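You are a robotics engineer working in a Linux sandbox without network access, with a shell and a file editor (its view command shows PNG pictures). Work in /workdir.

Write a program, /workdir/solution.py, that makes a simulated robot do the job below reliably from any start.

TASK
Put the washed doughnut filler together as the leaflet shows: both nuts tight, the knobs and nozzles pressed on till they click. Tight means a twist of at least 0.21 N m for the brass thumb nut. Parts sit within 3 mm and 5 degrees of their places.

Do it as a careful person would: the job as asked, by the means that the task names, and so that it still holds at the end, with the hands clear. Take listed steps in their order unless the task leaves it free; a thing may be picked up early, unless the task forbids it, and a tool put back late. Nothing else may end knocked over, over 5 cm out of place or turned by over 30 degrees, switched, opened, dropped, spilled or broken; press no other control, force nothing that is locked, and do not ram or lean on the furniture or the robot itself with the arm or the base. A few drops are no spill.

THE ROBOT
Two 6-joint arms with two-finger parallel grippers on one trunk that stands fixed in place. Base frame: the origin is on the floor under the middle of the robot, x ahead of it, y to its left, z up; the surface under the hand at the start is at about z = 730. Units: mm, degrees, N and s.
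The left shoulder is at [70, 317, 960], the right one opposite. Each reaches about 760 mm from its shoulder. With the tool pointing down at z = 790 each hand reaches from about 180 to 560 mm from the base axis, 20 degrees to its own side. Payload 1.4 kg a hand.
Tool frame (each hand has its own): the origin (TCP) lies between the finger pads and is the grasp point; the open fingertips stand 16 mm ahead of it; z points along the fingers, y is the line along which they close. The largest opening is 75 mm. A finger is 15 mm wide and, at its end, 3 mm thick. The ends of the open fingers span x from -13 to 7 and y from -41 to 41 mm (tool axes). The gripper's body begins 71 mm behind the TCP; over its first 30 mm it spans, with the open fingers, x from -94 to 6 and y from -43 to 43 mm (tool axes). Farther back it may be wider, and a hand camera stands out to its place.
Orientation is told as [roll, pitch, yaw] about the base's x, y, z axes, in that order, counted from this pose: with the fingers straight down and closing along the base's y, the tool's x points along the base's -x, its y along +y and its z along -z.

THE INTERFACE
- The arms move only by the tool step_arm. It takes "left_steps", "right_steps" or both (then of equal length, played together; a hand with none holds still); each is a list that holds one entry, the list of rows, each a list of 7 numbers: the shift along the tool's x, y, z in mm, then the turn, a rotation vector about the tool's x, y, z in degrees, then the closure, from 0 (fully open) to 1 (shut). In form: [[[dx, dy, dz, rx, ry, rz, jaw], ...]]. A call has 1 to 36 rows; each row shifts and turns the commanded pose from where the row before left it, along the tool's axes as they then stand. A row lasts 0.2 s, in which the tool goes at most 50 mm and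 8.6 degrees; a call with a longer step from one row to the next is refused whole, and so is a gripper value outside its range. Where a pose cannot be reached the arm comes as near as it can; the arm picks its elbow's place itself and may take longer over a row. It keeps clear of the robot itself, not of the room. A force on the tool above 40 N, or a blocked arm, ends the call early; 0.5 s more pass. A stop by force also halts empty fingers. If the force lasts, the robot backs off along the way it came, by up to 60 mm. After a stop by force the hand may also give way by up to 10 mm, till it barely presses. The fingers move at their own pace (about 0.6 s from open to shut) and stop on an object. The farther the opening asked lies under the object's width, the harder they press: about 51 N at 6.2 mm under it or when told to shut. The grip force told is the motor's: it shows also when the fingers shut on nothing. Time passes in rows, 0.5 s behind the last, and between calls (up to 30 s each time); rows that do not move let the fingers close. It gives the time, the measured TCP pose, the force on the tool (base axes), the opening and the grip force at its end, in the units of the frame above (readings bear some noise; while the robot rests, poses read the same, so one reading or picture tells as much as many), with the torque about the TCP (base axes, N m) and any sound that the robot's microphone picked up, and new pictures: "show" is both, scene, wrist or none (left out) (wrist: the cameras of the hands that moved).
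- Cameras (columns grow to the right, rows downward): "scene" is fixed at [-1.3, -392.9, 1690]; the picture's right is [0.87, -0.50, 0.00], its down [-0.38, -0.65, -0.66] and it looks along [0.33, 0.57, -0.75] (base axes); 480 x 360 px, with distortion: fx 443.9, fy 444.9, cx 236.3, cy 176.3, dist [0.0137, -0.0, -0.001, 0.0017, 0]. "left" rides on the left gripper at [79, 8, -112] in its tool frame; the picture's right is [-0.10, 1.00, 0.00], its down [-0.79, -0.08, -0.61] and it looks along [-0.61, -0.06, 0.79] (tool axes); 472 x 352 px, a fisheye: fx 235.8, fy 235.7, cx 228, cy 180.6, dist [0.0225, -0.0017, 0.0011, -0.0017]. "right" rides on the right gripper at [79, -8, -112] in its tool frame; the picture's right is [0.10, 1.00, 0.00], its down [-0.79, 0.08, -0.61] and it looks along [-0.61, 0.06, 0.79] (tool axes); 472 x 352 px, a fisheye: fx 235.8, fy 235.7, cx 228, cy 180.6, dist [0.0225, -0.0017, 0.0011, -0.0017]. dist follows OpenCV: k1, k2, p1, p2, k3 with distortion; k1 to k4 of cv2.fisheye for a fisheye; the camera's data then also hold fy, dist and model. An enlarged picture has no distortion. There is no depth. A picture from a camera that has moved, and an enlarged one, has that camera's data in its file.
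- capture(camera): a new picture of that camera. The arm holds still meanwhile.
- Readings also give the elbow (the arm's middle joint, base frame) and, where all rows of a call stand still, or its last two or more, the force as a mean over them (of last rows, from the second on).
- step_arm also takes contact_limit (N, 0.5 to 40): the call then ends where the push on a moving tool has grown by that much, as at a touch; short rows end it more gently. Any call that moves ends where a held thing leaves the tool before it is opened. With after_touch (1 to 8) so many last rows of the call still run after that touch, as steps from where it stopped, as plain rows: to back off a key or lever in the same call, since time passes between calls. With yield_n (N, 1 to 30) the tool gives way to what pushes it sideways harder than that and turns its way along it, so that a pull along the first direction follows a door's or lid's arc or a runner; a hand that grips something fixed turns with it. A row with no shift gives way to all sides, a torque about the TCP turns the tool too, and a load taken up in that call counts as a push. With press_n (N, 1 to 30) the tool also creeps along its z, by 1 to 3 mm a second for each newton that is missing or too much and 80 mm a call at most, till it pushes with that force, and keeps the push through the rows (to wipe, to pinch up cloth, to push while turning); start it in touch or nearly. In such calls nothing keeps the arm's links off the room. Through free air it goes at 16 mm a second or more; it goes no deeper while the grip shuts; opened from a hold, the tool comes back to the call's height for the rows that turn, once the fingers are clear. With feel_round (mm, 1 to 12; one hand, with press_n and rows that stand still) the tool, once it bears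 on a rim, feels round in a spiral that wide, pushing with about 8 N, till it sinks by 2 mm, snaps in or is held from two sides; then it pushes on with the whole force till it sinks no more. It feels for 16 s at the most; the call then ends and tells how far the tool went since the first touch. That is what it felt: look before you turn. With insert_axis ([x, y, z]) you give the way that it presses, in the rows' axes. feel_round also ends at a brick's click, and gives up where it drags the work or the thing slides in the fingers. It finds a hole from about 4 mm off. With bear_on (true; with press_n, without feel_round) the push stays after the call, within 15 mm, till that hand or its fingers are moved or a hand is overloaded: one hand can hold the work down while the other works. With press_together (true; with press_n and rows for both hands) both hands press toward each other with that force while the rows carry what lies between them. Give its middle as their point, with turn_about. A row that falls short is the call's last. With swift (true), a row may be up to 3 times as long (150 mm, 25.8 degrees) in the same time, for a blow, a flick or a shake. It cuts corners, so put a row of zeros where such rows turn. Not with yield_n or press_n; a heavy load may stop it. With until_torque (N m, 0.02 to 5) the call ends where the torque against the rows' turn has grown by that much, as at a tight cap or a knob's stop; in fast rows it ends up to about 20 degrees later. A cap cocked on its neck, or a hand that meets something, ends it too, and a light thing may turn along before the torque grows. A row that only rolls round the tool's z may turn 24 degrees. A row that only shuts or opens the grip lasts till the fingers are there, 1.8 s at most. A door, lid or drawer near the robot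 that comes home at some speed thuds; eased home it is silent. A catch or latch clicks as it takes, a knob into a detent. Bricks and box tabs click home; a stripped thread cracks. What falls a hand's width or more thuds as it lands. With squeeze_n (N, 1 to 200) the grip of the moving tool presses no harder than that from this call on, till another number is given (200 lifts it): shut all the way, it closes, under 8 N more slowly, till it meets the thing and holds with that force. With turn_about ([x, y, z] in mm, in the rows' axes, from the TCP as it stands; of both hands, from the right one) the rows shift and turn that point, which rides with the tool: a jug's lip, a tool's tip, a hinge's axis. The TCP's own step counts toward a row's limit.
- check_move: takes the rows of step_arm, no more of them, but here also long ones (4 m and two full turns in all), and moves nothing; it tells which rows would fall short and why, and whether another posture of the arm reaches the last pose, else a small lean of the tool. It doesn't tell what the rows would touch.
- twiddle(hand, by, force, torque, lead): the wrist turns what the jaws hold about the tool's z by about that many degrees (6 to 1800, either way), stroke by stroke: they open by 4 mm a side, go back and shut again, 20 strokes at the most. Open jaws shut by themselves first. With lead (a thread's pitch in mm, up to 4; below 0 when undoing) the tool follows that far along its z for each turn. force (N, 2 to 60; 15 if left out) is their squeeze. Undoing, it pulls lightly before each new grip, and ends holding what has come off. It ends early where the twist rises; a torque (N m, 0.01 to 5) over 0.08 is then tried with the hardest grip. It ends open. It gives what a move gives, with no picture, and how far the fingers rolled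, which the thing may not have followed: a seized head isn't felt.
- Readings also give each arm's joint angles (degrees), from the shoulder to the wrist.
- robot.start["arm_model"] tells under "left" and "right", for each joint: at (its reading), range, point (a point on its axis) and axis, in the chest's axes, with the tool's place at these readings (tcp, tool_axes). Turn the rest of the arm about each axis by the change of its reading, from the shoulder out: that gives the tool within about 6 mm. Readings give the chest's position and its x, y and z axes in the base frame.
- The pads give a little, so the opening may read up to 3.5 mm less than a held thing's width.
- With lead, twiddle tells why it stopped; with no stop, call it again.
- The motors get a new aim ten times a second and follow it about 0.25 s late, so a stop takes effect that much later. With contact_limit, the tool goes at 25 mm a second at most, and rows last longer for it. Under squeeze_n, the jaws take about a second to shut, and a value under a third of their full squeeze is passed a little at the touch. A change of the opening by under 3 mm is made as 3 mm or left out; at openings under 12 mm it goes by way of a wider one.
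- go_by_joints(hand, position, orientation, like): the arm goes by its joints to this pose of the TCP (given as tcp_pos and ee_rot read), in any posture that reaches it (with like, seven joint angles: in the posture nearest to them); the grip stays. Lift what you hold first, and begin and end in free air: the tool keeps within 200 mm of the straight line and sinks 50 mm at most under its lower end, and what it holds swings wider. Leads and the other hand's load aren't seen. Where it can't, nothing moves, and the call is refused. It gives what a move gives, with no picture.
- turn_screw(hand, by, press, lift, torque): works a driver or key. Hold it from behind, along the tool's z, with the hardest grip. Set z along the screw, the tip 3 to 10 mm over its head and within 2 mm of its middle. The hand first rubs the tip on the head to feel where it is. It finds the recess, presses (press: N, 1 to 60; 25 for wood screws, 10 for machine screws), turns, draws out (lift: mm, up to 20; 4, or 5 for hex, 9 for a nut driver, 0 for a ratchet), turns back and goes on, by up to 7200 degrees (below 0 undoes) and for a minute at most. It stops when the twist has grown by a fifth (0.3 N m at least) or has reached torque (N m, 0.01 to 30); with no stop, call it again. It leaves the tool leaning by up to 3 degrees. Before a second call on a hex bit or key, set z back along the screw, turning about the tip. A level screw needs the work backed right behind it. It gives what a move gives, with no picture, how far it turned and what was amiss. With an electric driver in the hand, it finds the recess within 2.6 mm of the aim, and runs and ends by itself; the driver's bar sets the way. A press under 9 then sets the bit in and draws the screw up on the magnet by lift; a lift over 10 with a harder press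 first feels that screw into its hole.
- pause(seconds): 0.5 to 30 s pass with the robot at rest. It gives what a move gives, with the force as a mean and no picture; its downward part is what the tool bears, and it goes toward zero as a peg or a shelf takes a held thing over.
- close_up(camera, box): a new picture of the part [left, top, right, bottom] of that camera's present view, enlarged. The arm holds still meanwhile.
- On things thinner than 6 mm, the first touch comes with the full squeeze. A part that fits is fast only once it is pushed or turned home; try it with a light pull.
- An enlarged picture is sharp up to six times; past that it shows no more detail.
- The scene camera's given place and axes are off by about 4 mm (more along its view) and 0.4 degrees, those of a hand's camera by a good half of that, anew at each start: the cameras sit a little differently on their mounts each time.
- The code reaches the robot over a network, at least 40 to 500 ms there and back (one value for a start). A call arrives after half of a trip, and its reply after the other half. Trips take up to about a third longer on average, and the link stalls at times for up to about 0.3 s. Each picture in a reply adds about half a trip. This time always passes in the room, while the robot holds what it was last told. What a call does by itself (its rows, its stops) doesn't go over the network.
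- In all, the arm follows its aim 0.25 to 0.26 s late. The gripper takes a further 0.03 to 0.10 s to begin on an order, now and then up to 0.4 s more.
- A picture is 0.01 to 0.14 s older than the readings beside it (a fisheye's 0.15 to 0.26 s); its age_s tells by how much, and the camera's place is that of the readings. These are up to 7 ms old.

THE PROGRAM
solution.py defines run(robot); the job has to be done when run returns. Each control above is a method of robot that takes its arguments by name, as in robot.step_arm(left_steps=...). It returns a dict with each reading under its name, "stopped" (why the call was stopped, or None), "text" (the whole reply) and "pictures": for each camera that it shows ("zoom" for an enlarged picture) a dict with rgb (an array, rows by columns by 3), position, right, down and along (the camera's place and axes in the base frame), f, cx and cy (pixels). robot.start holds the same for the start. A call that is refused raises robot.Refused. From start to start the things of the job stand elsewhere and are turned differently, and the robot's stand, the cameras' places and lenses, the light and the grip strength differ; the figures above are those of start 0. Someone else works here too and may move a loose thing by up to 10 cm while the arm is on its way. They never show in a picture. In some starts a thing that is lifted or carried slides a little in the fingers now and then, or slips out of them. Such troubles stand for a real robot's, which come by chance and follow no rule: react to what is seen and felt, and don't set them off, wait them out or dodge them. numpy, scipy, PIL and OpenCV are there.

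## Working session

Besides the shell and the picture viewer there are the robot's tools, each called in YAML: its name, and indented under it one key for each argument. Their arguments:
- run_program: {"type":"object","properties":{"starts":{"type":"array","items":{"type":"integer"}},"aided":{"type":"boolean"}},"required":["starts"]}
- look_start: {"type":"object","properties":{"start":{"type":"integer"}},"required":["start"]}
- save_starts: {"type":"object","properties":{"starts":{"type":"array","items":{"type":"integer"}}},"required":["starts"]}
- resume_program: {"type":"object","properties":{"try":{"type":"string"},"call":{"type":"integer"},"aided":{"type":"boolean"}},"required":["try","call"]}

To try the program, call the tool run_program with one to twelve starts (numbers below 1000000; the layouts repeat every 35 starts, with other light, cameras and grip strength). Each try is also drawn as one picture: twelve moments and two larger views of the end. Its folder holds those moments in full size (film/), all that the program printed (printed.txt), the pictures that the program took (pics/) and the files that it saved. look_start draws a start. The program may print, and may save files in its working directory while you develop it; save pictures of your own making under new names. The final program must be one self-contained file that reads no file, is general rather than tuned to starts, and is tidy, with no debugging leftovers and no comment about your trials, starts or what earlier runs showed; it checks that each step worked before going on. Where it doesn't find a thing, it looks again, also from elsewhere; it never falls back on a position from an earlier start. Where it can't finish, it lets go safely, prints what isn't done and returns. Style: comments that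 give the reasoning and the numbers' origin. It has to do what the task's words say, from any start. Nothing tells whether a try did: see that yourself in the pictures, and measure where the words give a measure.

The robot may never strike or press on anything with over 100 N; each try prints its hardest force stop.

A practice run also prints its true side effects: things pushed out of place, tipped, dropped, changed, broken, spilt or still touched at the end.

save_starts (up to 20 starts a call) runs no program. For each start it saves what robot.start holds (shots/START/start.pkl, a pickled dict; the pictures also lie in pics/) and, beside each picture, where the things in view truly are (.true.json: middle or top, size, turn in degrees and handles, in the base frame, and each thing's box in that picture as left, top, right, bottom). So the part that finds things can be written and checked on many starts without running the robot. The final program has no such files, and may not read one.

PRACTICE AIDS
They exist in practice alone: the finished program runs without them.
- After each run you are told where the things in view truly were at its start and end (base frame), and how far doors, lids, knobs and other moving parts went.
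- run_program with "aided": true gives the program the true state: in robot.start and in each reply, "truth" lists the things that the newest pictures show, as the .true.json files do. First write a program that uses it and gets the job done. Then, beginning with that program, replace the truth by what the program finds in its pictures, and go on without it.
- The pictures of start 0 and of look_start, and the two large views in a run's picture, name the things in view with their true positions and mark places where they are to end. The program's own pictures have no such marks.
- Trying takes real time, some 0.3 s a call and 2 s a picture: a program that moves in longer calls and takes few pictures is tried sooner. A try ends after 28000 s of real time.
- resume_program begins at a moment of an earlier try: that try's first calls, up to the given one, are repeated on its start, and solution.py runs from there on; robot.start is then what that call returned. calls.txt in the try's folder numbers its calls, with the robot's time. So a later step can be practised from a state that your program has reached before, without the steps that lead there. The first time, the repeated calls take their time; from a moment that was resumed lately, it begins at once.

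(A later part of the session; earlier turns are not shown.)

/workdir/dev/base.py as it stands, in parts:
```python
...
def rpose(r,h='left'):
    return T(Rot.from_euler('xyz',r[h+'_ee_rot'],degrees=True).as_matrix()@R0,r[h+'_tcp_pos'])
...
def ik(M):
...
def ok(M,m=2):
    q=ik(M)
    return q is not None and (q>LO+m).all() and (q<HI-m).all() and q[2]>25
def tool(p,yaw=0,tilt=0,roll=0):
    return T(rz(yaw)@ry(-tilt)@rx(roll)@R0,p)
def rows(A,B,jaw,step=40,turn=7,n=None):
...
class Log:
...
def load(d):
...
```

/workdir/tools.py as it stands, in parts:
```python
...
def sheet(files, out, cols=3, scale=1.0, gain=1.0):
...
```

View /workdir/start0/pics/000_scene.png

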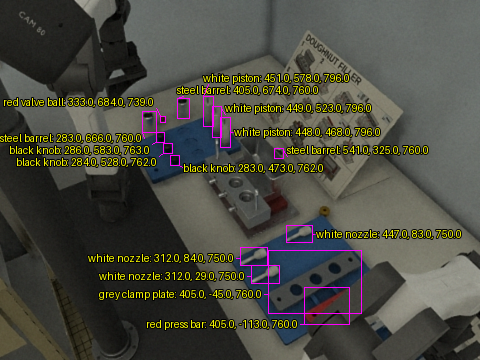

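```bash
cd /workdir; cat tmp/ba3.py; cat solution.py; ls shots/0 shots/0/pics pics | head -50; python -c "
import json;print(json.dumps(json.load(open('shots/0/pics/000_scene.true.json')))[:3000])"
```

```text
import sys; sys.path.insert(0,'dev'); sys.path.insert(0,'.')
from fit0 import *; from tools import sheet
import core, os, json
from core import DIM, models, in_sight
data,_=pickle.load(open('tmp/ba2.pkl','rb')); p=dict(DIM)
if os.path.exists('tmp/ba3.pkl'):
    data,pp=pickle.load(open('tmp/ba3.pkl','rb')); p.update({k:v for k,v in pp.items() if k in p}); p.update(eval(sys.argv[2]) if len(sys.argv)>2 else {})
else:
    for D in data.values():
        D['th']=np.r_[D['th'],np.zeros(12)]
        for v in D['views']: v['run']='006'
    L=load('runs/008_start3')
    for i,(n,k,r) in enumerate(L):
        if n=='step_arm' and r['pictures'] and i<100:
            M=rpose(r); data[3]['views'].append(dict(i=i,run='008',T0=Cam(r['pictures']['left']).T,M=M,qq=ik(M),e=np.zeros(6)))
from core import shift,turn,X,Y,Z
def kin(v,th):
    q=v['qq']+th[:6]; x=th[12:]
    M=shift(np.array([60,300,960])+x[:3])@turn([x[3],x[4],0])@turn(Z,-q[0])@shift((20,x[5],0))@turn(X,x[6])@turn(Y,q[1])@shift((0,0,264+x[7]))@turn(Y,q[2]-90)@shift((245+x[8],0,60))@turn(X,x[9])@turn(Y,q[3]-90)@shift((0,0,-74))@turn(X,q[4]-90)@turn(Y,x[10])@shift((x[11],0,0))@turn(Z,q[5])@T(R0,(-44,0,-166.3))
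    return M@T(Rot.from_rotvec(th[9:12],degrees=True).as_matrix(),th[6:9])@inv(fk(v['qq']))@v['T0']
sth=np.array([1.5]*6+[3]*3+[2]*3+[1.5,1.5,1.5,.5,.5,1.5,.5,1.5,1.5,.5,.5,1.5]); nT=len(sth)
Ls={}
for s,D in data.items():
    for v in D['views']:
        key=(v['run'],s)
        if key not in Ls: Ls={key:load(f'runs/{v["run"]}_start{s}')}
        L=Ls[key]; cs=[L[v['i']][2]['pictures']['left']]; j=v['i']+1
        while j<len(L) and L[j][0]=='close_up' and L[j][1]['camera']=='left': cs.append(L[j][2]['pictures']['zoom']); j+=1
        v['cams']=[prep(Cam(c)) for c in cs]
        for c in v['cams']: handmask(c)
keys=[k for k in p if k not in ('nz','ktr','ktz','ir','iz','ring1','ring2','nt')]; nP=len(keys); idx=nP
for D in data.values():
    D['o']=idx; idx+=nT+9
    for v in D['views']: v['o']=idx; idx+=6
def outl(ms,F,eye):
    o=[m.outline(f,eye) for m,f in zip(ms,F)]
    return np.vstack([np.hstack(a) for a in o]),np.concatenate([[i]*len(a[0]) for i,a in enumerate(o)])
for sig in eval(sys.argv[1]):
    H=np.zeros((idx,idx)); g=np.zeros(idx); tot=0;ss=0
    ms=models(p); eye0=np.array([-300,40,400.]); I3=[np.eye(4)]*3
    dms=[models({**p,k:p[k]+.001}) for k in keys]
    H[np.arange(nP),np.arange(nP)]+=1/25
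    for D in data.values():
        F=D['F']; o=D['o']; sol=sum((m.solids_at(f) for m,f in zip(ms,F)),[])
        H[o+np.arange(nT),o+np.arange(nT)]+=1/sth**2; g[o:o+nT]-=D['th']/sth**2
        H[o+nT+np.arange(9),o+nT+np.arange(9)]+=np.array([1e-2,1e-2,1]*3)
        for j in (1,2):
            t=twist(F[j],D['F0'][j],F[j][:3,3])[[0,1,5]]; W=np.array([1/.3**2,1/.3**2,1/.006**2]); ii=o+nT+3*j+np.arange(3); H[ii,ii]+=W; g[ii]-=W*t
        dE=None
        for vi,v in enumerate(D['views']):
            c0=v['M'][:3,3]; K=kin(v,D['th']); v['T']=move(K,v['e'],c0); eye=v['T'][:3,3]
            E,own=outl(ms,F,eye)
            if dE is None or vi%1==0:
                dE=np.stack([(lambda a:(a[:,:3]-E[:,:3])/.001 if len(a)==len(E) else 0*E[:,:3])(outl(m,F,eye)[0]) for m in dms],-1) if 'dE' not in v or v['dE'].shape[0]!=len(E) else v['dE']
                v['dE']=dE.astype(np.float32)
            if 'dK' not in v: v['dK']=np.stack([twist(kin(v,D['th']+np.eye(nT)[j]*.01),K,c0)/.01 for j in range(nT)],1)
            ii=np.r_[np.arange(nP),o+np.arange(nT+9),v['o']+np.arange(6)]
            vis=in_sight(sol,E[:,:3],eye); v['E']=E[vis]; E=E[vis]; own=own[vis]; dE=dE[vis]
            for c in v['cams']:
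                sc=max(1,c.f[0]/300)
                c.T=v['T']; r,J,w=measure(c,E,sig*sc)
                A=np.zeros((len(r),len(ii))); A[:,:nP]=np.einsum('ij,ijk->ik',J,dE)
                Ac=-np.hstack([J,np.cross(E[:,:3]-c0,J)]); A[:,nP:nP+nT]=Ac@v['dK']; A[:,-6:]=Ac
                for j in range(3):
                    m=own==j; A[m,nP+nT+3*j:nP+nT+3+3*j]=np.hstack([J[m,:2],np.cross(E[m,:3]-F[j][:3,3],J[m])[:,2:]])
                tot+=w.sum(); ss+=(w*r*r).sum()/sc**2; w=w/(sig*sc**.5)**2
                H[np.ix_(ii,ii)]+=A.T@(A*w[:,None]); g[ii]+=A.T@(w*r)
            W=1/np.array([1.]*3+[.005]*3)**2; jj=v['o']+np.arange(6); H[jj,jj]+=W; g[jj]-=W*v['e']
    x=np.linalg.solve(H,g); print(sig,int(tot),round((ss/tot)**.5,2),end='; ')
    for k,d in zip(keys,x): p[k]+=d
    for D in data.values():
        o=D['o']; D['th']=D['th']+x[o:o+nT]
        D['F']=[move(f,np.r_[x[o+nT+3*j:o+nT+2+3*j],0,0,0,x[o+nT+2+3*j]],f[:3,3]) for j,f in enumerate(D['F'])]
        for v in D['views']: v['e']=v['e']+x[v['o']:v['o']+6]
print(); print({k:round(float(v),1) for k,v in p.items()})
for s,D in data.items():
    e=np.array([v['e'] for v in D['views']])*([1]*3+[57.3]*3)
    print(s,D['th'],'\n  res',e.std(0),D['F'][0][:2,3])
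    if s==3:
        V=[v for v in D['views'] if v['run']=='008']
        sheet([draw(V[i]['cams'][1],V[i]['E'],1.35,1.3) for i in (1,2,5,8,9,10)],'tmp/s.png',cols=3)
    for v in D['views']: del v['cams'],v['dE'],v['dK']
pickle.dump((data,p),open('tmp/ba3.pkl','wb'))
import sys; sys.path.insert(0,'/workdir/dev')
from base import *
def run(robot):
    robot=Log(robot)
    cur=rpose(robot.start)
    def go(M,jaw=0,show='wrist'):
        nonlocal cur
        if not ok(M,0): print('no',M[:3,3],ik(M)); return False
        r=robot.step_arm(left_steps=[rows(cur,M,jaw)+[[0]*6+[jaw]]*3],show=show); cur=M
        if r['stopped']: print(r['stopped'])
        return True
    def scene():
        p=cur[:3,3]-70*cur[:3,2]; c=robot.start['pictures']['scene']
        d=p-c['position']; z=d@c['along']; u=d@c['right']/z*c['f']+c['cx']; v=d@c['down']/z*c['f']+c['cy']; w=170*c['f']/z
        robot.close_up(camera='scene',box=[int(max(0,u-w)),int(max(0,v-.75*w)),int(min(480,u+w)),int(min(360,v+.75*w))])
    for p,yaw,tilt in [((330,275,810),0,30),((400,200,860),20,15),((400,110,850),60,25),((340,520,830),0,30),((480,520,890),0,20),((450,430,900),80,25),((280,40,810),0,25),((330,110,810),-90,20),((400,0,820),-90,20),((330,-60,830),-20,10),((480,110,830),-20,15),((430,275,900),0,0)]:
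        M=tool(p,yaw,tilt); U=M.copy(); U[2,3]=930; V=cur.copy(); V[2,3]=930
        go(V,show='none'); go(U,show='none')
        if not go(M): continue
        robot.close_up(camera='left',box=[98,20,358,260])
        for b in ([128,30,238,140],[218,30,328,140],[128,120,238,230],[218,120,328,230]): robot.close_up(camera='left',box=b)
    go(tool((350,275,940),0,0))
    for yaw,tilt,roll,jaw in [(0,0,0,0),(0,0,0,.5),(0,0,0,1),(-35,0,0,0),(55,0,0,0),(55,0,0,1),(-100,0,0,0),(-35,0,-40,0),(55,40,0,0),(55,40,0,1),(-35,40,0,.5),(-35,0,40,1)]:
        if go(tool((350,275,940),yaw,tilt,roll),jaw):
            scene()
            if (yaw,tilt)==(0,0): robot.close_up(camera='left',box=[98,100,378,300])
pics:

shots/0:
pics
start.pkl

shots/0/pics:
000_left.json
000_left.png
000_left.true.json
000_right.json
000_right.png
000_right.true.json
000_scene.json
000_scene.png
000_scene.true.json
{"time_s": 0.0, "things": [{"name": "red valve ball", "centre": [333.0, 684.0, 739.0], "size": [19.0, 19.0, 19.0], "yaw": 103.0, "tilt": 0, "foot_top_z": [730.0, 749.0], "box": [160, 116, 165, 122]}, {"name": "steel barrel", "centre": [405.0, 674.0, 760.0], "size": [36.0, 36.0, 60.0], "yaw": 5.0, "tilt": 0, "foot_top_z": [730.0, 790.0], "box": [177, 98, 189, 118]}, {"name": "white piston", "centre": [451.0, 578.0, 796.0], "size": [27.0, 27.0, 119.0], "yaw": -92.0, "tilt": 0, "foot_top_z": [736.0, 855.0], "box": [203, 96, 213, 126]}, {"name": "steel barrel", "centre": [541.0, 325.0, 760.0], "size": [36.0, 36.0, 60.0], "yaw": 101.0, "tilt": 0, "foot_top_z": [730.0, 790.0], "box": [274, 148, 283, 158]}, {"name": "white piston", "centre": [449.0, 523.0, 796.0], "size": [27.0, 27.0, 119.0], "yaw": -92.0, "tilt": 0, "foot_top_z": [736.0, 855.0], "box": [212, 106, 221, 137]}, {"name": "red valve ball",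 "centre": [497.0, 623.0, 739.0], "size": [19.0, 19.0, 19.0], "yaw": -59.0, "tilt": 0, "foot_top_z": [730.0, 749.0]}, {"name": "steel barrel", "centre": [283.0, 666.0, 760.0], "size": [36.0, 36.0, 60.0], "yaw": 23.0, "tilt": 0, "foot_top_z": [730.0, 790.0], "box": [142, 111, 156, 132]}, {"name": "white piston", "centre": [448.0, 468.0, 796.0], "size": [27.0, 27.0, 119.0], "yaw": -92.0, "tilt": 0, "foot_top_z": [736.0, 855.0], "box": [220, 117, 230, 147]}, {"name": "grey clamp plate", "centre": [405.0, -45.0, 760.0], "size": [236.0, 50.0, 12.0], "yaw": 0.0, "tilt": 0, "foot_top_z": [754.0, 766.0], "box": [268, 250, 361, 313]}, {"name": "red press bar", "centre": [405.0, -113.0, 760.0], "size": [150.0, 26.0, 12.0], "yaw": 0.0, "tilt": 0, "foot_top_z": [754.0, 766.0], "box": [304, 287, 349, 324]}, {"name": "black knob", "centre": [286.0, 583.0, 763.0], "size": [24.0, 24.0, 25.0], "yaw": -92.0, "tilt": 0, "foot_top_z": [750.0, 775.0], "box": [156, 132, 164, 142]}, {"name": "white nozzle", "centre": [312.0, 29.0, 750.0], "size": [22.0, 22.0, 70.0], "yaw": -90.0, "tilt": 90, "foot_top_z": [739.0, 761.0], "box": [251, 265, 279, 283]}, {"name": "black knob", "centre": [284.0, 528.0, 762.0], "size": [24.0, 24.0, 25.0], "yaw": -92.0, "tilt": 0, "foot_top_z": [750.0, 775.0], "box": [163, 143, 172, 153]}, {"name": "white nozzle", "centre": [312.0, 84.0, 750.0], "size": [22.0, 22.0, 70.0], "yaw": -90.0, "tilt": 90, "foot_top_z": [739.0, 761.0], "box": [240, 247, 267, 265]}, {"name": "black knob", "centre": [283.0, 473.0, 762.0], "size": [24.0, 24.0, 25.0], "yaw": -92.0, "tilt": 0, "foot_top_z": [750.0, 775.0], "box": [170, 155, 179, 165]}, {"name": "white nozzle", "centre": [447.0, 83.0, 750.0], "size": [22.0, 22.0, 70.0], "yaw": -90.0, "tilt": 90, "foot_top_z": [739.0, 761.0], "box":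 [286, 225, 312, 242]}]}
```

```bash
cd /workdir; cat > tmp/v.py <<'E'
import sys; sys.path.insert(0,'dev'); sys.path.insert(0,'.')
from base import *; from tools import sheet
L=load('runs/008_start3')
ims=[]
for i,(n,k,r) in enumerate(L):
    if n=='close_up' and k['box']==[98,20,358,260]: ims.append(r['pictures']['zoom']['rgb']); print(i,end=' ')
sheet(ims,'tmp/s.png',cols=4,gain=1.3)
E
python tmp/v.py; cat runs/008_start3/calls.txt | head -20; ls runs/008_start3
```

```text
4 12 20 28 36 44 52 60 68 76 84 92 1 2.0 s step_arm
2 4.9 s step_arm
3 6.7 s step_arm
4 6.9 s close_up
5 7.1 s close_up
6 7.3 s close_up
7 7.5 s close_up
8 7.7 s close_up
9 9.6 s step_arm
10 11.6 s step_arm
11 13.3 s step_arm
12 13.5 s close_up
13 13.7 s close_up
14 13.9 s close_up
15 14.1 s close_up
16 14.3 s close_up
17 16.0 s step_arm
18 18.4 s step_arm
19 20.1 s step_arm
20 20.3 s close_up
calls.txt
film
film.png
log.pkl
pics
printed.txt
solution.py
```

View /workdir/tmp/s.png

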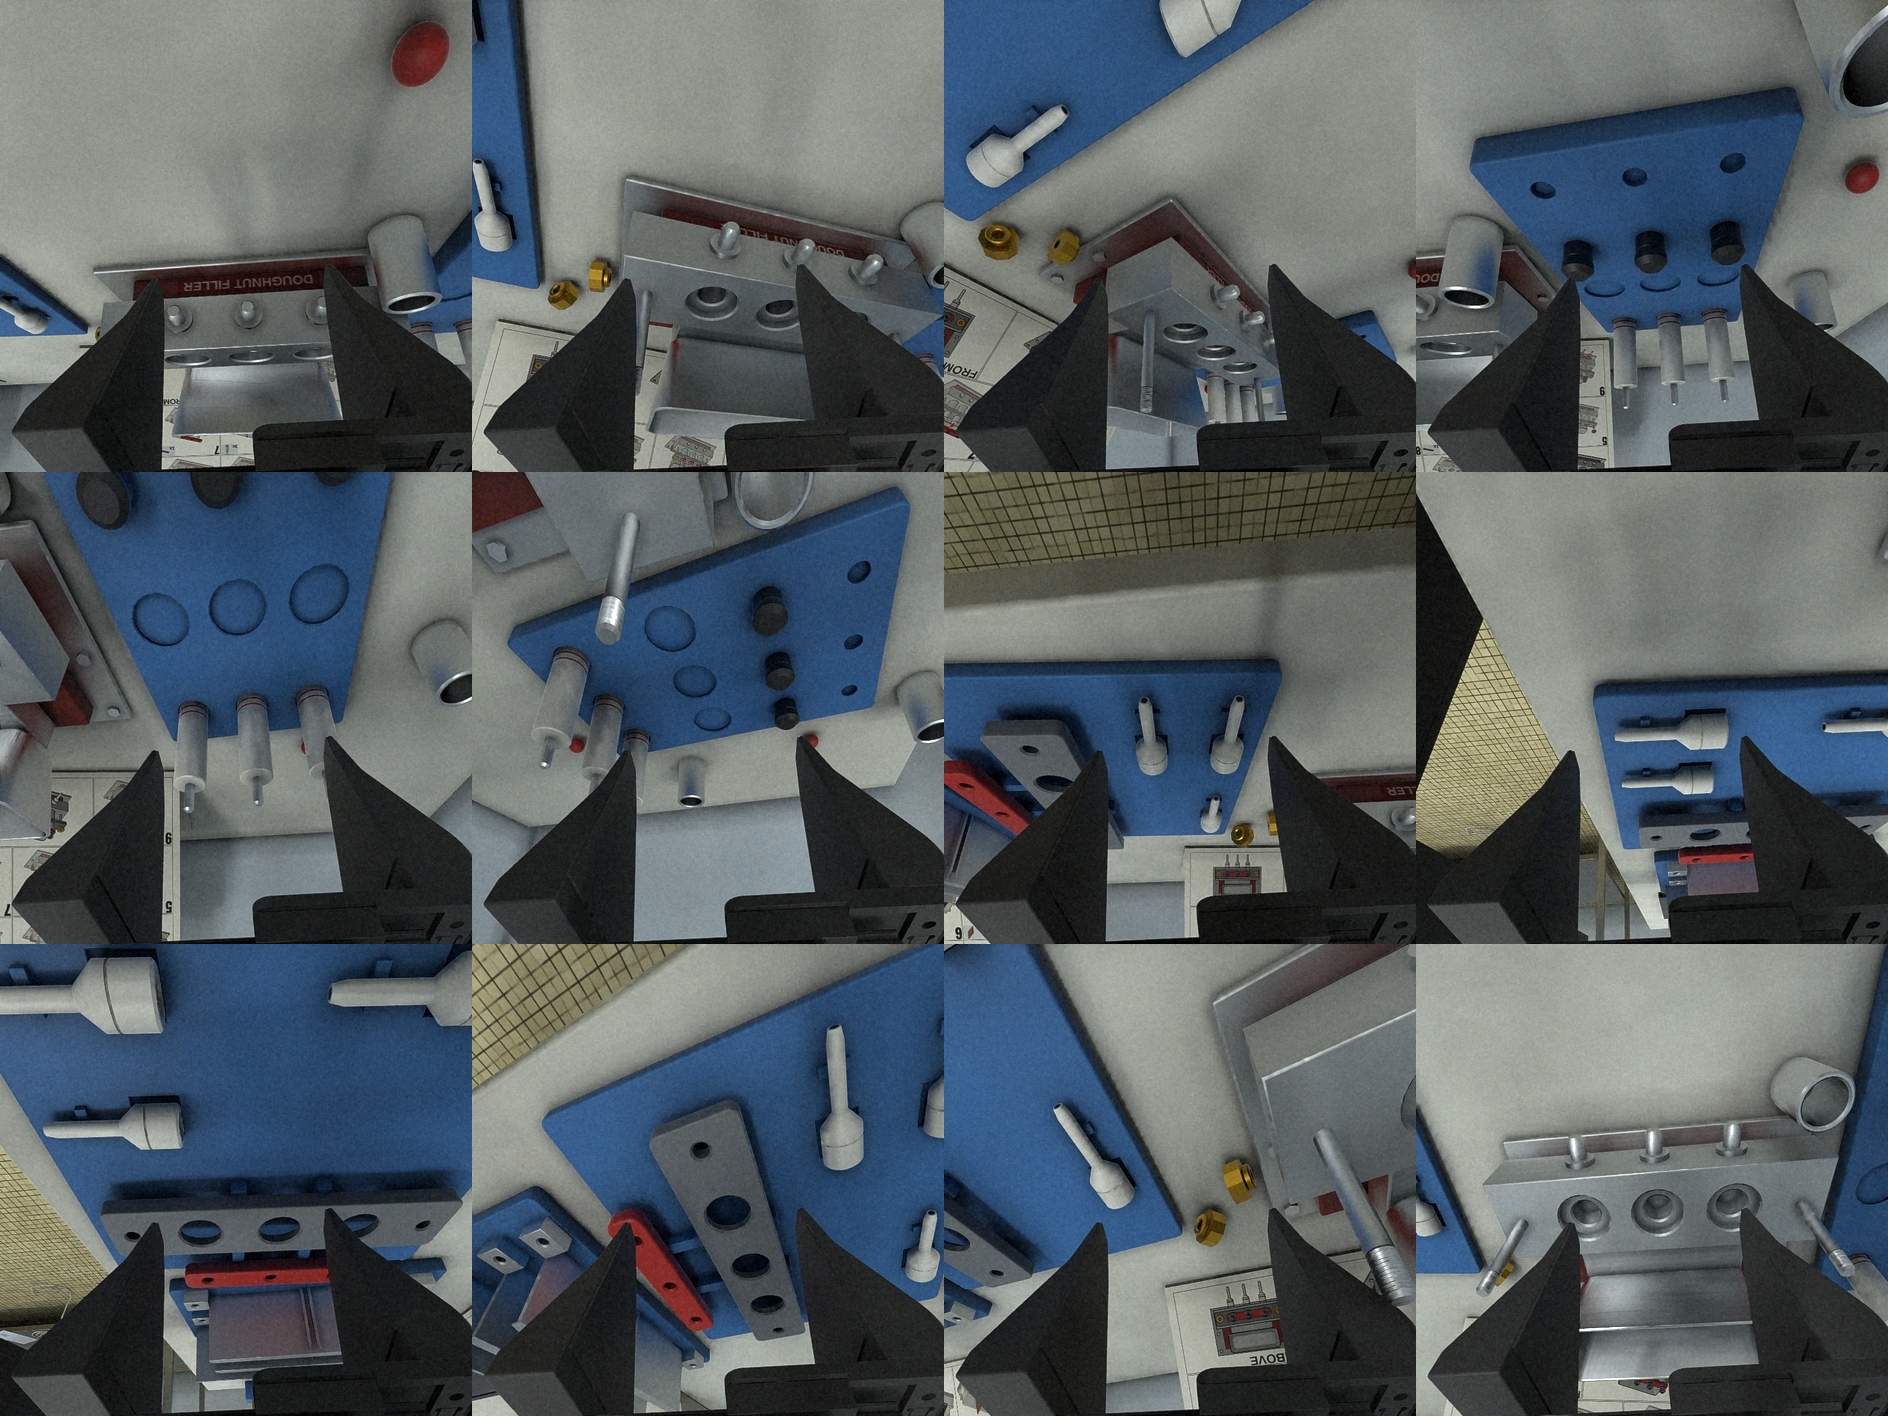

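```bash
cd /workdir; cat > solution.py <<'E'
import sys; sys.path.insert(0,'/workdir/dev')
from base import *
def run(robot):
    robot=Log(robot)
    cur=rpose(robot.start); rc=rpose(robot.start,'right')
    def go(M,jaw=0,show='wrist',still=2):
        nonlocal cur
        if not ok(M,0): print('no',M[:3,3],ik(M)); return False
        r=robot.step_arm(left_steps=[rows(cur,M,jaw)+[[0]*6+[jaw]]*still],show=show); cur=M
        if r['stopped']: print(r['stopped'])
        return r
    def pol(az,r,z,tilt,dyaw=0): return tool((60+r*np.cos(np.radians(az)),300+r*np.sin(np.radians(az)),z),az+dyaw,tilt)
    for a in [(0,320,990,0),(30,320,990,0),(60,320,990,0),(65,250,960,-10),(45,420,980,20),(20,440,980,20),(-5,440,980,20),(-25,440,980,20),(-45,440,980,20),(-50,320,990,0),(-25,320,990,0),(-10,230,950,-15),(-30,400,940,0,70),(30,400,940,0,-70)]:
        go(pol(*a))
    go(pol(-5,215,800,0),show='none') if 0 else None
    go(pol(-5,250,990,0),show='none')
    go(pol(-5,250,880,-10),show='none')
    robot.step_arm(right_steps=[rows(rc,tool((330,-300,930),0,0),0)])
    for jaw in (0,.35,.7):
        robot.step_arm(left_steps=[[[0]*6+[jaw]]*5],right_steps=[[[0]*6+[jaw]]*5],show='wrist')
        for h in ('left','right'): robot.close_up(camera=h,box=[138,140,318,320])
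E
```

```text
(no output)
```

run_program:
  starts: [1,2,4,7,8,11,12,16]

```text
start 1: the program ran to its end; ended at 42 s after 26 calls; force stops 0; side effects: none; picture: runs/009_start1/film.png
truly, at the start (base frame, mm): red valve ball middle [467.0, 643.0, 739.0], turned 25.0 degrees; steel barrel middle [617.0, 417.0, 760.0], turned -18.0 degrees; white piston middle [481.0, 581.0, 796.0], turned -89.0 degrees; red valve ball middle [310.0, 324.0, 739.0], turned -107.0 degrees; steel barrel middle [308.0, 380.0, 747.0], turned -179.0 degrees; white piston middle [482.0, 526.0, 796.0], turned -89.0 degrees; red valve ball middle [586.0, 562.0, 739.0], turned -28.0 degrees; steel barrel middle [553.0, 672.0, 760.0], turned 25.0 degrees; white piston middle [483.0, 471.0, 796.0], turned -89.0 degrees; grey clamp plate middle [388.0, -16.0, 760.0], turned -2.0 degrees; red press bar middle [385.0, -83.0, 760.0], turned -2.0 degrees; black knob middle [316.0, 579.0, 762.0], turned -89.0 degrees; white nozzle middle [298.0, 62.0, 750.0], turned -92.0 degrees; black knob middle [317.0, 524.0, 762.0], turned -89.0 degrees; white nozzle middle [300.0, 117.0, 750.0], turned -92.0 degrees; black knob middle [318.0, 469.0, 762.0], turned -89.0 degrees
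truly, at the end (base frame, mm): red valve ball middle [467.0, 643.0, 739.0], turned 25.0 degrees; steel barrel middle [617.0, 417.0, 760.0], turned -18.0 degrees; white piston middle [481.0, 581.0, 796.0], turned -89.0 degrees; red valve ball middle [310.0, 324.0, 739.0], turned -107.0 degrees; steel barrel middle [308.0, 380.0, 747.0], turned -179.0 degrees; white piston middle [482.0, 526.0, 796.0], turned -89.0 degrees; steel barrel middle [553.0, 672.0, 760.0], turned 25.0 degrees; white piston middle [483.0, 471.0, 796.0], turned -89.0 degrees; grey clamp plate middle [388.0, -16.0, 760.0], turned -2.0 degrees; red press bar middle [385.0, -83.0, 760.0], turned -2.0 degrees; black knob middle [316.0, 579.0, 762.0], turned -89.0 degrees; white nozzle middle [298.0, 62.0, 750.0], turned -92.0 degrees; black knob middle [317.0, 524.0, 762.0], turned -89.0 degrees; white nozzle middle [300.0, 117.0, 750.0], turned -92.0 degrees; black knob middle [318.0, 469.0, 762.0], turned -89.0 degrees; white nozzle middle [435.0, 112.0, 750.0], turned -92.0 degrees

start 2: the program ran to its end; ended at 53 s after 26 calls; force stops 0; side effects: none; picture: runs/009_start2/film.png
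truly, at the start (base frame, mm): red valve ball middle [580.0, 451.0, 739.0], turned 5.0 degrees; steel barrel middle [303.0, 421.0, 760.0], turned 76.0 degrees; white piston middle [497.0, 576.0, 796.0], turned -91.0 degrees; red valve ball middle [415.0, 649.0, 739.0], turned 39.0 degrees; steel barrel middle [604.0, 551.0, 760.0], turned -34.0 degrees; white piston middle [496.0, 521.0, 796.0], turned -91.0 degrees; red valve ball middle [561.0, 358.0, 739.0], turned 79.0 degrees; steel barrel middle [291.0, 282.0, 760.0], turned -83.0 degrees; white piston middle [495.0, 466.0, 796.0], turned -91.0 degrees; grey clamp plate middle [397.0, -56.0, 760.0], turned -11.0 degrees; red press bar middle [384.0, -123.0, 760.0], turned -11.0 degrees; black knob middle [332.0, 580.0, 763.0], turned -91.0 degrees; white nozzle middle [320.0, 34.0, 750.0], turned -101.0 degrees; black knob middle [331.0, 525.0, 762.0], turned -91.0 degrees; white nozzle middle [330.0, 88.0, 750.0], turned -101.0 degrees; black knob middle [330.0, 470.0, 762.0], turned -91.0 degrees
truly, at the end (base frame, mm): red valve ball middle [580.0, 451.0, 739.0], turned 5.0 degrees; steel barrel middle [303.0, 421.0, 760.0], turned 76.0 degrees; white piston middle [497.0, 576.0, 796.0], turned -91.0 degrees; red valve ball middle [415.0, 649.0, 739.0], turned 39.0 degrees; steel barrel middle [604.0, 551.0, 760.0], turned -34.0 degrees; white piston middle [496.0, 521.0, 796.0], turned -91.0 degrees; steel barrel middle [291.0, 282.0, 760.0], turned -83.0 degrees; white piston middle [495.0, 466.0, 796.0], turned -91.0 degrees; grey clamp plate middle [397.0, -56.0, 760.0], turned -11.0 degrees; red press bar middle [384.0, -123.0, 760.0], turned -11.0 degrees; black knob middle [332.0, 580.0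, 763.0], turned -91.0 degrees; white nozzle middle [320.0, 34.0, 750.0], turned -101.0 degrees; black knob middle [331.0, 525.0, 762.0], turned -91.0 degrees; white nozzle middle [330.0, 88.0, 750.0], turned -101.0 degrees; black knob middle [330.0, 470.0, 762.0], turned -91.0 degrees; white nozzle middle [463.0, 62.0, 750.0], turned -101.0 degrees

start 4: the program ran to its end; ended at 43 s after 26 calls; force stops 0; side effects: none; picture: runs/009_start4/film.png
truly, at the start (base frame, mm): red valve ball middle [497.0, 622.0, 739.0], turned 110.0 degrees; steel barrel middle [540.0, 481.0, 760.0], turned 145.0 degrees; white piston middle [482.0, 545.0, 796.0], turned -92.0 degrees; red valve ball middle [304.0, 204.0, 739.0], turned 5.0 degrees; steel barrel middle [557.0, 354.0, 760.0], turned 45.0 degrees; white piston middle [481.0, 490.0, 796.0], turned -92.0 degrees; red valve ball middle [324.0, 617.0, 739.0], turned 177.0 degrees; steel barrel middle [232.0, 350.0, 760.0], turned 117.0 degrees; white piston middle [479.0, 435.0, 796.0], turned -92.0 degrees; grey clamp plate middle [372.0, -106.0, 760.0], turned 8.0 degrees; red press bar middle [382.0, -173.0, 760.0], turned 8.0 degrees; black knob middle [317.0, 550.0, 763.0], turned -92.0 degrees; white nozzle middle [269.0, -46.0, 750.0], turned -82.0 degrees; black knob middle [316.0, 495.0, 762.0], turned -92.0 degrees; white nozzle middle [261.0, 8.0, 750.0], turned -82.0 degrees; black knob middle [314.0, 440.0, 762.0], turned -92.0 degrees
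truly, at the end (base frame, mm): red valve ball middle [497.0, 622.0, 739.0], turned 110.0 degrees; steel barrel middle [540.0, 481.0, 760.0], turned 145.0 degrees; white piston middle [482.0, 545.0, 796.0], turned -92.0 degrees; red valve ball middle [304.0, 204.0, 739.0], turned 5.0 degrees; steel barrel middle [557.0, 354.0, 760.0], turned 45.0 degrees; white piston middle [481.0, 490.0, 796.0], turned -92.0 degrees; red valve ball middle [324.0, 617.0, 739.0], turned 177.0 degrees; steel barrel middle [232.0, 350.0, 760.0], turned 117.0 degrees; white piston middle [479.0, 435.0, 796.0], turned -92.0 degrees; grey clamp plate middle [372.0, -106.0, 760.0], turned 8.0 degrees; red press bar middle [382.0, -173.0, 760.0], turned 8.0 degrees; black knob middle [317.0, 550.0, 763.0], turned -92.0 degrees; white nozzle middle [269.0, -46.0, 750.0], turned -82.0 degrees; black knob middle [316.0, 495.0, 762.0], turned -92.0 degrees; white nozzle middle [261.0, 8.0, 750.0], turned -82.0 degrees; black knob middle [314.0, 440.0, 762.0], turned -92.0 degrees

start 7: the program ran to its end; ended at 49 s after 26 calls; force stops 0; side effects: none; picture: runs/009_start7/film.png
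truly, at the start (base frame, mm): red valve ball middle [360.0, 233.0, 739.0], turned -17.0 degrees; steel barrel middle [347.0, 302.0, 760.0], turned 48.0 degrees; white piston middle [563.0, 505.0, 796.0], turned -104.0 degrees; red valve ball middle [320.0, 211.0, 739.0], turned -47.0 degrees; steel barrel middle [665.0, 452.0, 748.0], turned -105.0 degrees; white piston middle [550.0, 452.0, 796.0], turned -104.0 degrees; red valve ball middle [249.0, 396.0, 739.0], turned 85.0 degrees; steel barrel middle [610.0, 168.0, 760.0], turned 7.0 degrees; white piston middle [537.0, 398.0, 796.0], turned -104.0 degrees; grey clamp plate middle [419.0, -81.0, 760.0], turned -1.0 degrees; red press bar middle [417.0, -149.0, 760.0], turned -1.0 degrees; black knob middle [403.0, 545.0, 763.0], turned -104.0 degrees; white nozzle middle [326.0, -6.0, 750.0], turned -91.0 degrees; black knob middle [390.0, 492.0, 762.0], turned -104.0 degrees; white nozzle middle [327.0, 49.0, 750.0], turned -91.0 degrees; black knob middle [377.0, 439.0, 762.0], turned -104.0 degrees
truly, at the end (base frame, mm): red valve ball middle [360.0, 233.0, 739.0], turned -17.0 degrees; steel barrel middle [347.0, 302.0, 760.0], turned 48.0 degrees; white piston middle [563.0, 505.0, 796.0], turned -104.0 degrees; red valve ball middle [320.0, 211.0, 739.0], turned -47.0 degrees; steel barrel middle [665.0, 452.0, 748.0], turned -105.0 degrees; white piston middle [550.0, 452.0, 796.0], turned -104.0 degrees; red valve ball middle [249.0, 396.0, 739.0], turned 85.0 degrees; steel barrel middle [610.0, 168.0, 760.0], turned 7.0 degrees; white piston middle [537.0, 398.0, 796.0], turned -104.0 degrees; grey clamp plate middle [419.0, -81.0, 760.0], turned -1.0 degrees; red press bar middle [417.0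, -149.0, 760.0], turned -1.0 degrees; black knob middle [403.0, 545.0, 763.0], turned -104.0 degrees; white nozzle middle [326.0, -6.0, 750.0], turned -91.0 degrees; black knob middle [390.0, 492.0, 762.0], turned -104.0 degrees; white nozzle middle [327.0, 49.0, 750.0], turned -91.0 degrees; black knob middle [377.0, 439.0, 762.0], turned -104.0 degrees

start 8: the program ran to its end; ended at 44 s after 26 calls; force stops 0; side effects: none; picture: runs/009_start8/film.png
truly, at the start (base frame, mm): red valve ball middle [351.0, 617.0, 739.0], turned 5.0 degrees; steel barrel middle [176.0, 563.0, 760.0], turned 98.0 degrees; white piston middle [470.0, 535.0, 796.0], turned -90.0 degrees; red valve ball middle [219.0, 338.0, 739.0], turned 30.0 degrees; steel barrel middle [536.0, 360.0, 760.0], turned -101.0 degrees; white piston middle [470.0, 480.0, 796.0], turned -90.0 degrees; red valve ball middle [181.0, 515.0, 739.0], turned 127.0 degrees; steel barrel middle [287.0, 239.0, 760.0], turned 30.0 degrees; white piston middle [470.0, 425.0, 796.0], turned -90.0 degrees; grey clamp plate middle [341.0, -108.0, 760.0], turned -1.0 degrees; red press bar middle [340.0, -176.0, 760.0], turned -1.0 degrees; black knob middle [305.0, 535.0, 763.0], turned -90.0 degrees; white nozzle middle [249.0, -33.0, 750.0], turned -91.0 degrees; black knob middle [305.0, 480.0, 762.0], turned -90.0 degrees; white nozzle middle [249.0, 22.0, 750.0], turned -91.0 degrees; black knob middle [305.0, 425.0, 762.0], turned -90.0 degrees
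truly, at the end (base frame, mm): red valve ball middle [351.0, 617.0, 739.0], turned 5.0 degrees; steel barrel middle [176.0, 563.0, 760.0], turned 98.0 degrees; white piston middle [470.0, 535.0, 796.0], turned -90.0 degrees; red valve ball middle [219.0, 338.0, 739.0], turned 30.0 degrees; white piston middle [470.0, 480.0, 796.0], turned -90.0 degrees; red valve ball middle [181.0, 515.0, 739.0], turned 127.0 degrees; steel barrel middle [287.0, 239.0, 760.0], turned 30.0 degrees; white piston middle [470.0, 425.0, 796.0], turned -90.0 degrees; grey clamp plate middle [341.0, -108.0, 760.0], turned -1.0 degrees; red press bar middle [340.0, -176.0, 760.0], turned -1.0 degrees; black knob middle [305.0, 535.0, 763.0], turned -90.0 degrees; white nozzle middle [249.0, -33.0, 750.0], turned -91.0 degrees; black knob middle [305.0, 480.0, 762.0], turned -90.0 degrees; white nozzle middle [249.0, 22.0, 750.0], turned -91.0 degrees; black knob middle [305.0, 425.0, 762.0], turned -90.0 degrees; white nozzle middle [384.0, 20.0, 750.0], turned -91.0 degrees

start 11: the program ran to its end; ended at 48 s after 26 calls; force stops 0; side effects: none; picture: runs/009_start11/film.png
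truly, at the start (base frame, mm): red valve ball middle [613.0, 484.0, 739.0], turned -72.0 degrees; steel barrel middle [266.0, 592.0, 760.0], turned 176.0 degrees; white piston middle [530.0, 528.0, 796.0], turned -93.0 degrees; red valve ball middle [229.0, 413.0, 739.0], turned -26.0 degrees; steel barrel middle [575.0, 234.0, 760.0], turned 31.0 degrees; white piston middle [527.0, 473.0, 796.0], turned -93.0 degrees; red valve ball middle [301.0, 110.0, 739.0], turned -33.0 degrees; steel barrel middle [286.0, 328.0, 760.0], turned -73.0 degrees; white piston middle [524.0, 418.0, 796.0], turned -93.0 degrees; grey clamp plate middle [375.0, -91.0, 760.0], turned 4.0 degrees; red press bar middle [380.0, -159.0, 760.0], turned 4.0 degrees; black knob middle [365.0, 535.0, 763.0], turned -93.0 degrees; white nozzle middle [276.0, -25.0, 750.0], turned -86.0 degrees; black knob middle [362.0, 481.0, 762.0], turned -93.0 degrees; white nozzle middle [272.0, 30.0, 750.0], turned -86.0 degrees; black knob middle [360.0, 426.0, 762.0], turned -93.0 degrees
truly, at the end (base frame, mm): red valve ball middle [613.0, 484.0, 739.0], turned -72.0 degrees; steel barrel middle [266.0, 592.0, 760.0], turned 176.0 degrees; white piston middle [530.0, 528.0, 796.0], turned -93.0 degrees; red valve ball middle [229.0, 413.0, 739.0], turned -26.0 degrees; steel barrel middle [575.0, 234.0, 760.0], turned 31.0 degrees; white piston middle [527.0, 473.0, 796.0], turned -93.0 degrees; red valve ball middle [301.0, 110.0, 739.0], turned -33.0 degrees; steel barrel middle [286.0, 328.0, 760.0], turned -73.0 degrees; white piston middle [524.0, 418.0, 796.0], turned -93.0 degrees; grey clamp plate middle [375.0, -91.0, 760.0], turned 4.0 degrees; red press bar middle [380.0, -159.0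, 760.0], turned 4.0 degrees; black knob middle [365.0, 535.0, 763.0], turned -93.0 degrees; white nozzle middle [276.0, -25.0, 750.0], turned -86.0 degrees; black knob middle [362.0, 481.0, 762.0], turned -93.0 degrees; white nozzle middle [272.0, 30.0, 750.0], turned -86.0 degrees; black knob middle [360.0, 426.0, 762.0], turned -93.0 degrees

start 12: the program ran to its end; ended at 45 s after 26 calls; force stops 0; side effects: none; picture: runs/009_start12/film.png
truly, at the start (base frame, mm): red valve ball middle [519.0, 427.0, 739.0], turned -169.0 degrees; steel barrel middle [367.0, 662.0, 760.0], turned -32.0 degrees; white piston middle [470.0, 611.0, 796.0], turned -87.0 degrees; red valve ball middle [265.0, 383.0, 739.0], turned 82.0 degrees; steel barrel middle [323.0, 442.0, 760.0], turned 84.0 degrees; white piston middle [473.0, 556.0, 796.0], turned -87.0 degrees; red valve ball middle [563.0, 634.0, 739.0], turned 114.0 degrees; steel barrel middle [386.0, 496.0, 776.0], turned -87.0 degrees; white piston middle [476.0, 501.0, 796.0], turned -87.0 degrees; grey clamp plate middle [484.0, -58.0, 760.0], turned 7.0 degrees; red press bar middle [492.0, -125.0, 760.0], turned 7.0 degrees; black knob middle [306.0, 602.0, 763.0], turned -87.0 degrees; white nozzle middle [382.0, 4.0, 750.0], turned -83.0 degrees; black knob middle [309.0, 547.0, 762.0], turned -87.0 degrees; white nozzle middle [375.0, 59.0, 750.0], turned -83.0 degrees; black knob middle [312.0, 492.0, 762.0], turned -87.0 degrees
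truly, at the end (base frame, mm): red valve ball middle [519.0, 427.0, 739.0], turned -169.0 degrees; steel barrel middle [367.0, 662.0, 760.0], turned -32.0 degrees; white piston middle [470.0, 611.0, 796.0], turned -87.0 degrees; red valve ball middle [265.0, 383.0, 739.0], turned 82.0 degrees; steel barrel middle [323.0, 442.0, 760.0], turned 84.0 degrees; white piston middle [473.0, 556.0, 796.0], turned -87.0 degrees; red valve ball middle [563.0, 634.0, 739.0], turned 114.0 degrees; steel barrel middle [386.0, 496.0, 776.0], turned -87.0 degrees; white piston middle [476.0, 501.0, 796.0], turned -87.0 degrees; grey clamp plate middle [484.0, -58.0, 760.0], turned 7.0 degrees; red press bar middle [492.0, -125.0, 760.0], turned 7.0 degrees; black knob middle [306.0, 602.0, 763.0], turned -87.0 degrees; white nozzle middle [382.0, 4.0, 750.0], turned -83.0 degrees; black knob middle [309.0, 547.0, 762.0], turned -87.0 degrees; white nozzle middle [375.0, 59.0, 750.0], turned -83.0 degrees; black knob middle [312.0, 492.0, 762.0], turned -87.0 degrees

start 16: the program ran to its end; ended at 40 s after 26 calls; force stops 0; side effects: none; picture: runs/009_start16/film.png
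truly, at the start (base frame, mm): steel barrel middle [376.0, 647.0, 760.0], turned -117.0 degrees; white piston middle [520.0, 585.0, 796.0], turned -90.0 degrees; red valve ball middle [390.0, 421.0, 739.0], turned 94.0 degrees; steel barrel middle [240.0, 364.0, 760.0], turned -163.0 degrees; white piston middle [520.0, 530.0, 796.0], turned -90.0 degrees; red valve ball middle [273.0, 184.0, 739.0], turned -4.0 degrees; steel barrel middle [612.0, 336.0, 760.0], turned -153.0 degrees; white piston middle [520.0, 475.0, 796.0], turned -90.0 degrees; grey clamp plate middle [433.0, -44.0, 760.0], turned -11.0 degrees; red press bar middle [420.0, -111.0, 760.0], turned -11.0 degrees; black knob middle [355.0, 585.0, 763.0], turned -90.0 degrees; white nozzle middle [355.0, 46.0, 750.0], turned -101.0 degrees; black knob middle [355.0, 530.0, 762.0], turned -90.0 degrees; white nozzle middle [365.0, 100.0, 750.0], turned -101.0 degrees; black knob middle [355.0, 475.0, 762.0], turned -90.0 degrees; white nozzle middle [498.0, 75.0, 750.0], turned -101.0 degrees
truly, at the end (base frame, mm): red valve ball middle [582.0, 499.0, 739.0], turned 85.0 degrees; steel barrel middle [376.0, 647.0, 760.0], turned -117.0 degrees; white piston middle [520.0, 585.0, 796.0], turned -90.0 degrees; red valve ball middle [390.0, 421.0, 739.0], turned 94.0 degrees; steel barrel middle [240.0, 364.0, 760.0], turned -163.0 degrees; white piston middle [520.0, 530.0, 796.0], turned -90.0 degrees; red valve ball middle [273.0, 184.0, 739.0], turned -4.0 degrees; steel barrel middle [612.0, 336.0, 760.0], turned -153.0 degrees; white piston middle [520.0, 475.0, 796.0], turned -90.0 degrees; grey clamp plate middle [433.0, -44.0, 760.0], turned -11.0 degrees; red press bar middle [420.0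, -111.0, 760.0], turned -11.0 degrees; black knob middle [355.0, 585.0, 763.0], turned -90.0 degrees; white nozzle middle [355.0, 46.0, 750.0], turned -101.0 degrees; black knob middle [355.0, 530.0, 762.0], turned -90.0 degrees; white nozzle middle [365.0, 100.0, 750.0], turned -101.0 degrees; black knob middle [355.0, 475.0, 762.0], turned -90.0 degrees
```

```bash
cd /workdir; cat > tmp/v.py <<'E'
import sys; sys.path.insert(0,'dev'); sys.path.insert(0,'.')
from base import *; from tools import sheet
L=load('runs/009_start4')
ims=[r['pictures']['zoom']['rgb'] for n,k,r in L if n=='close_up']
print([(r['left_grip_width'],r['right_grip_width']) for n,k,r in L[-9:] if n=='step_arm'])
sheet([ims[i] for i in (0,2,4,1,3,5)],'tmp/s.png',cols=3,gain=1.8,scale=1.3)
ims=[r['pictures']['left']['rgb'] for n,k,r in L[1:15]]
sheet(ims,'tmp/s2.png',cols=4,gain=1.2)
E
python tmp/v.py
```

```text
[(74.9, 74.9), (49.0, 49.0), (23.0, 23.0)]
```

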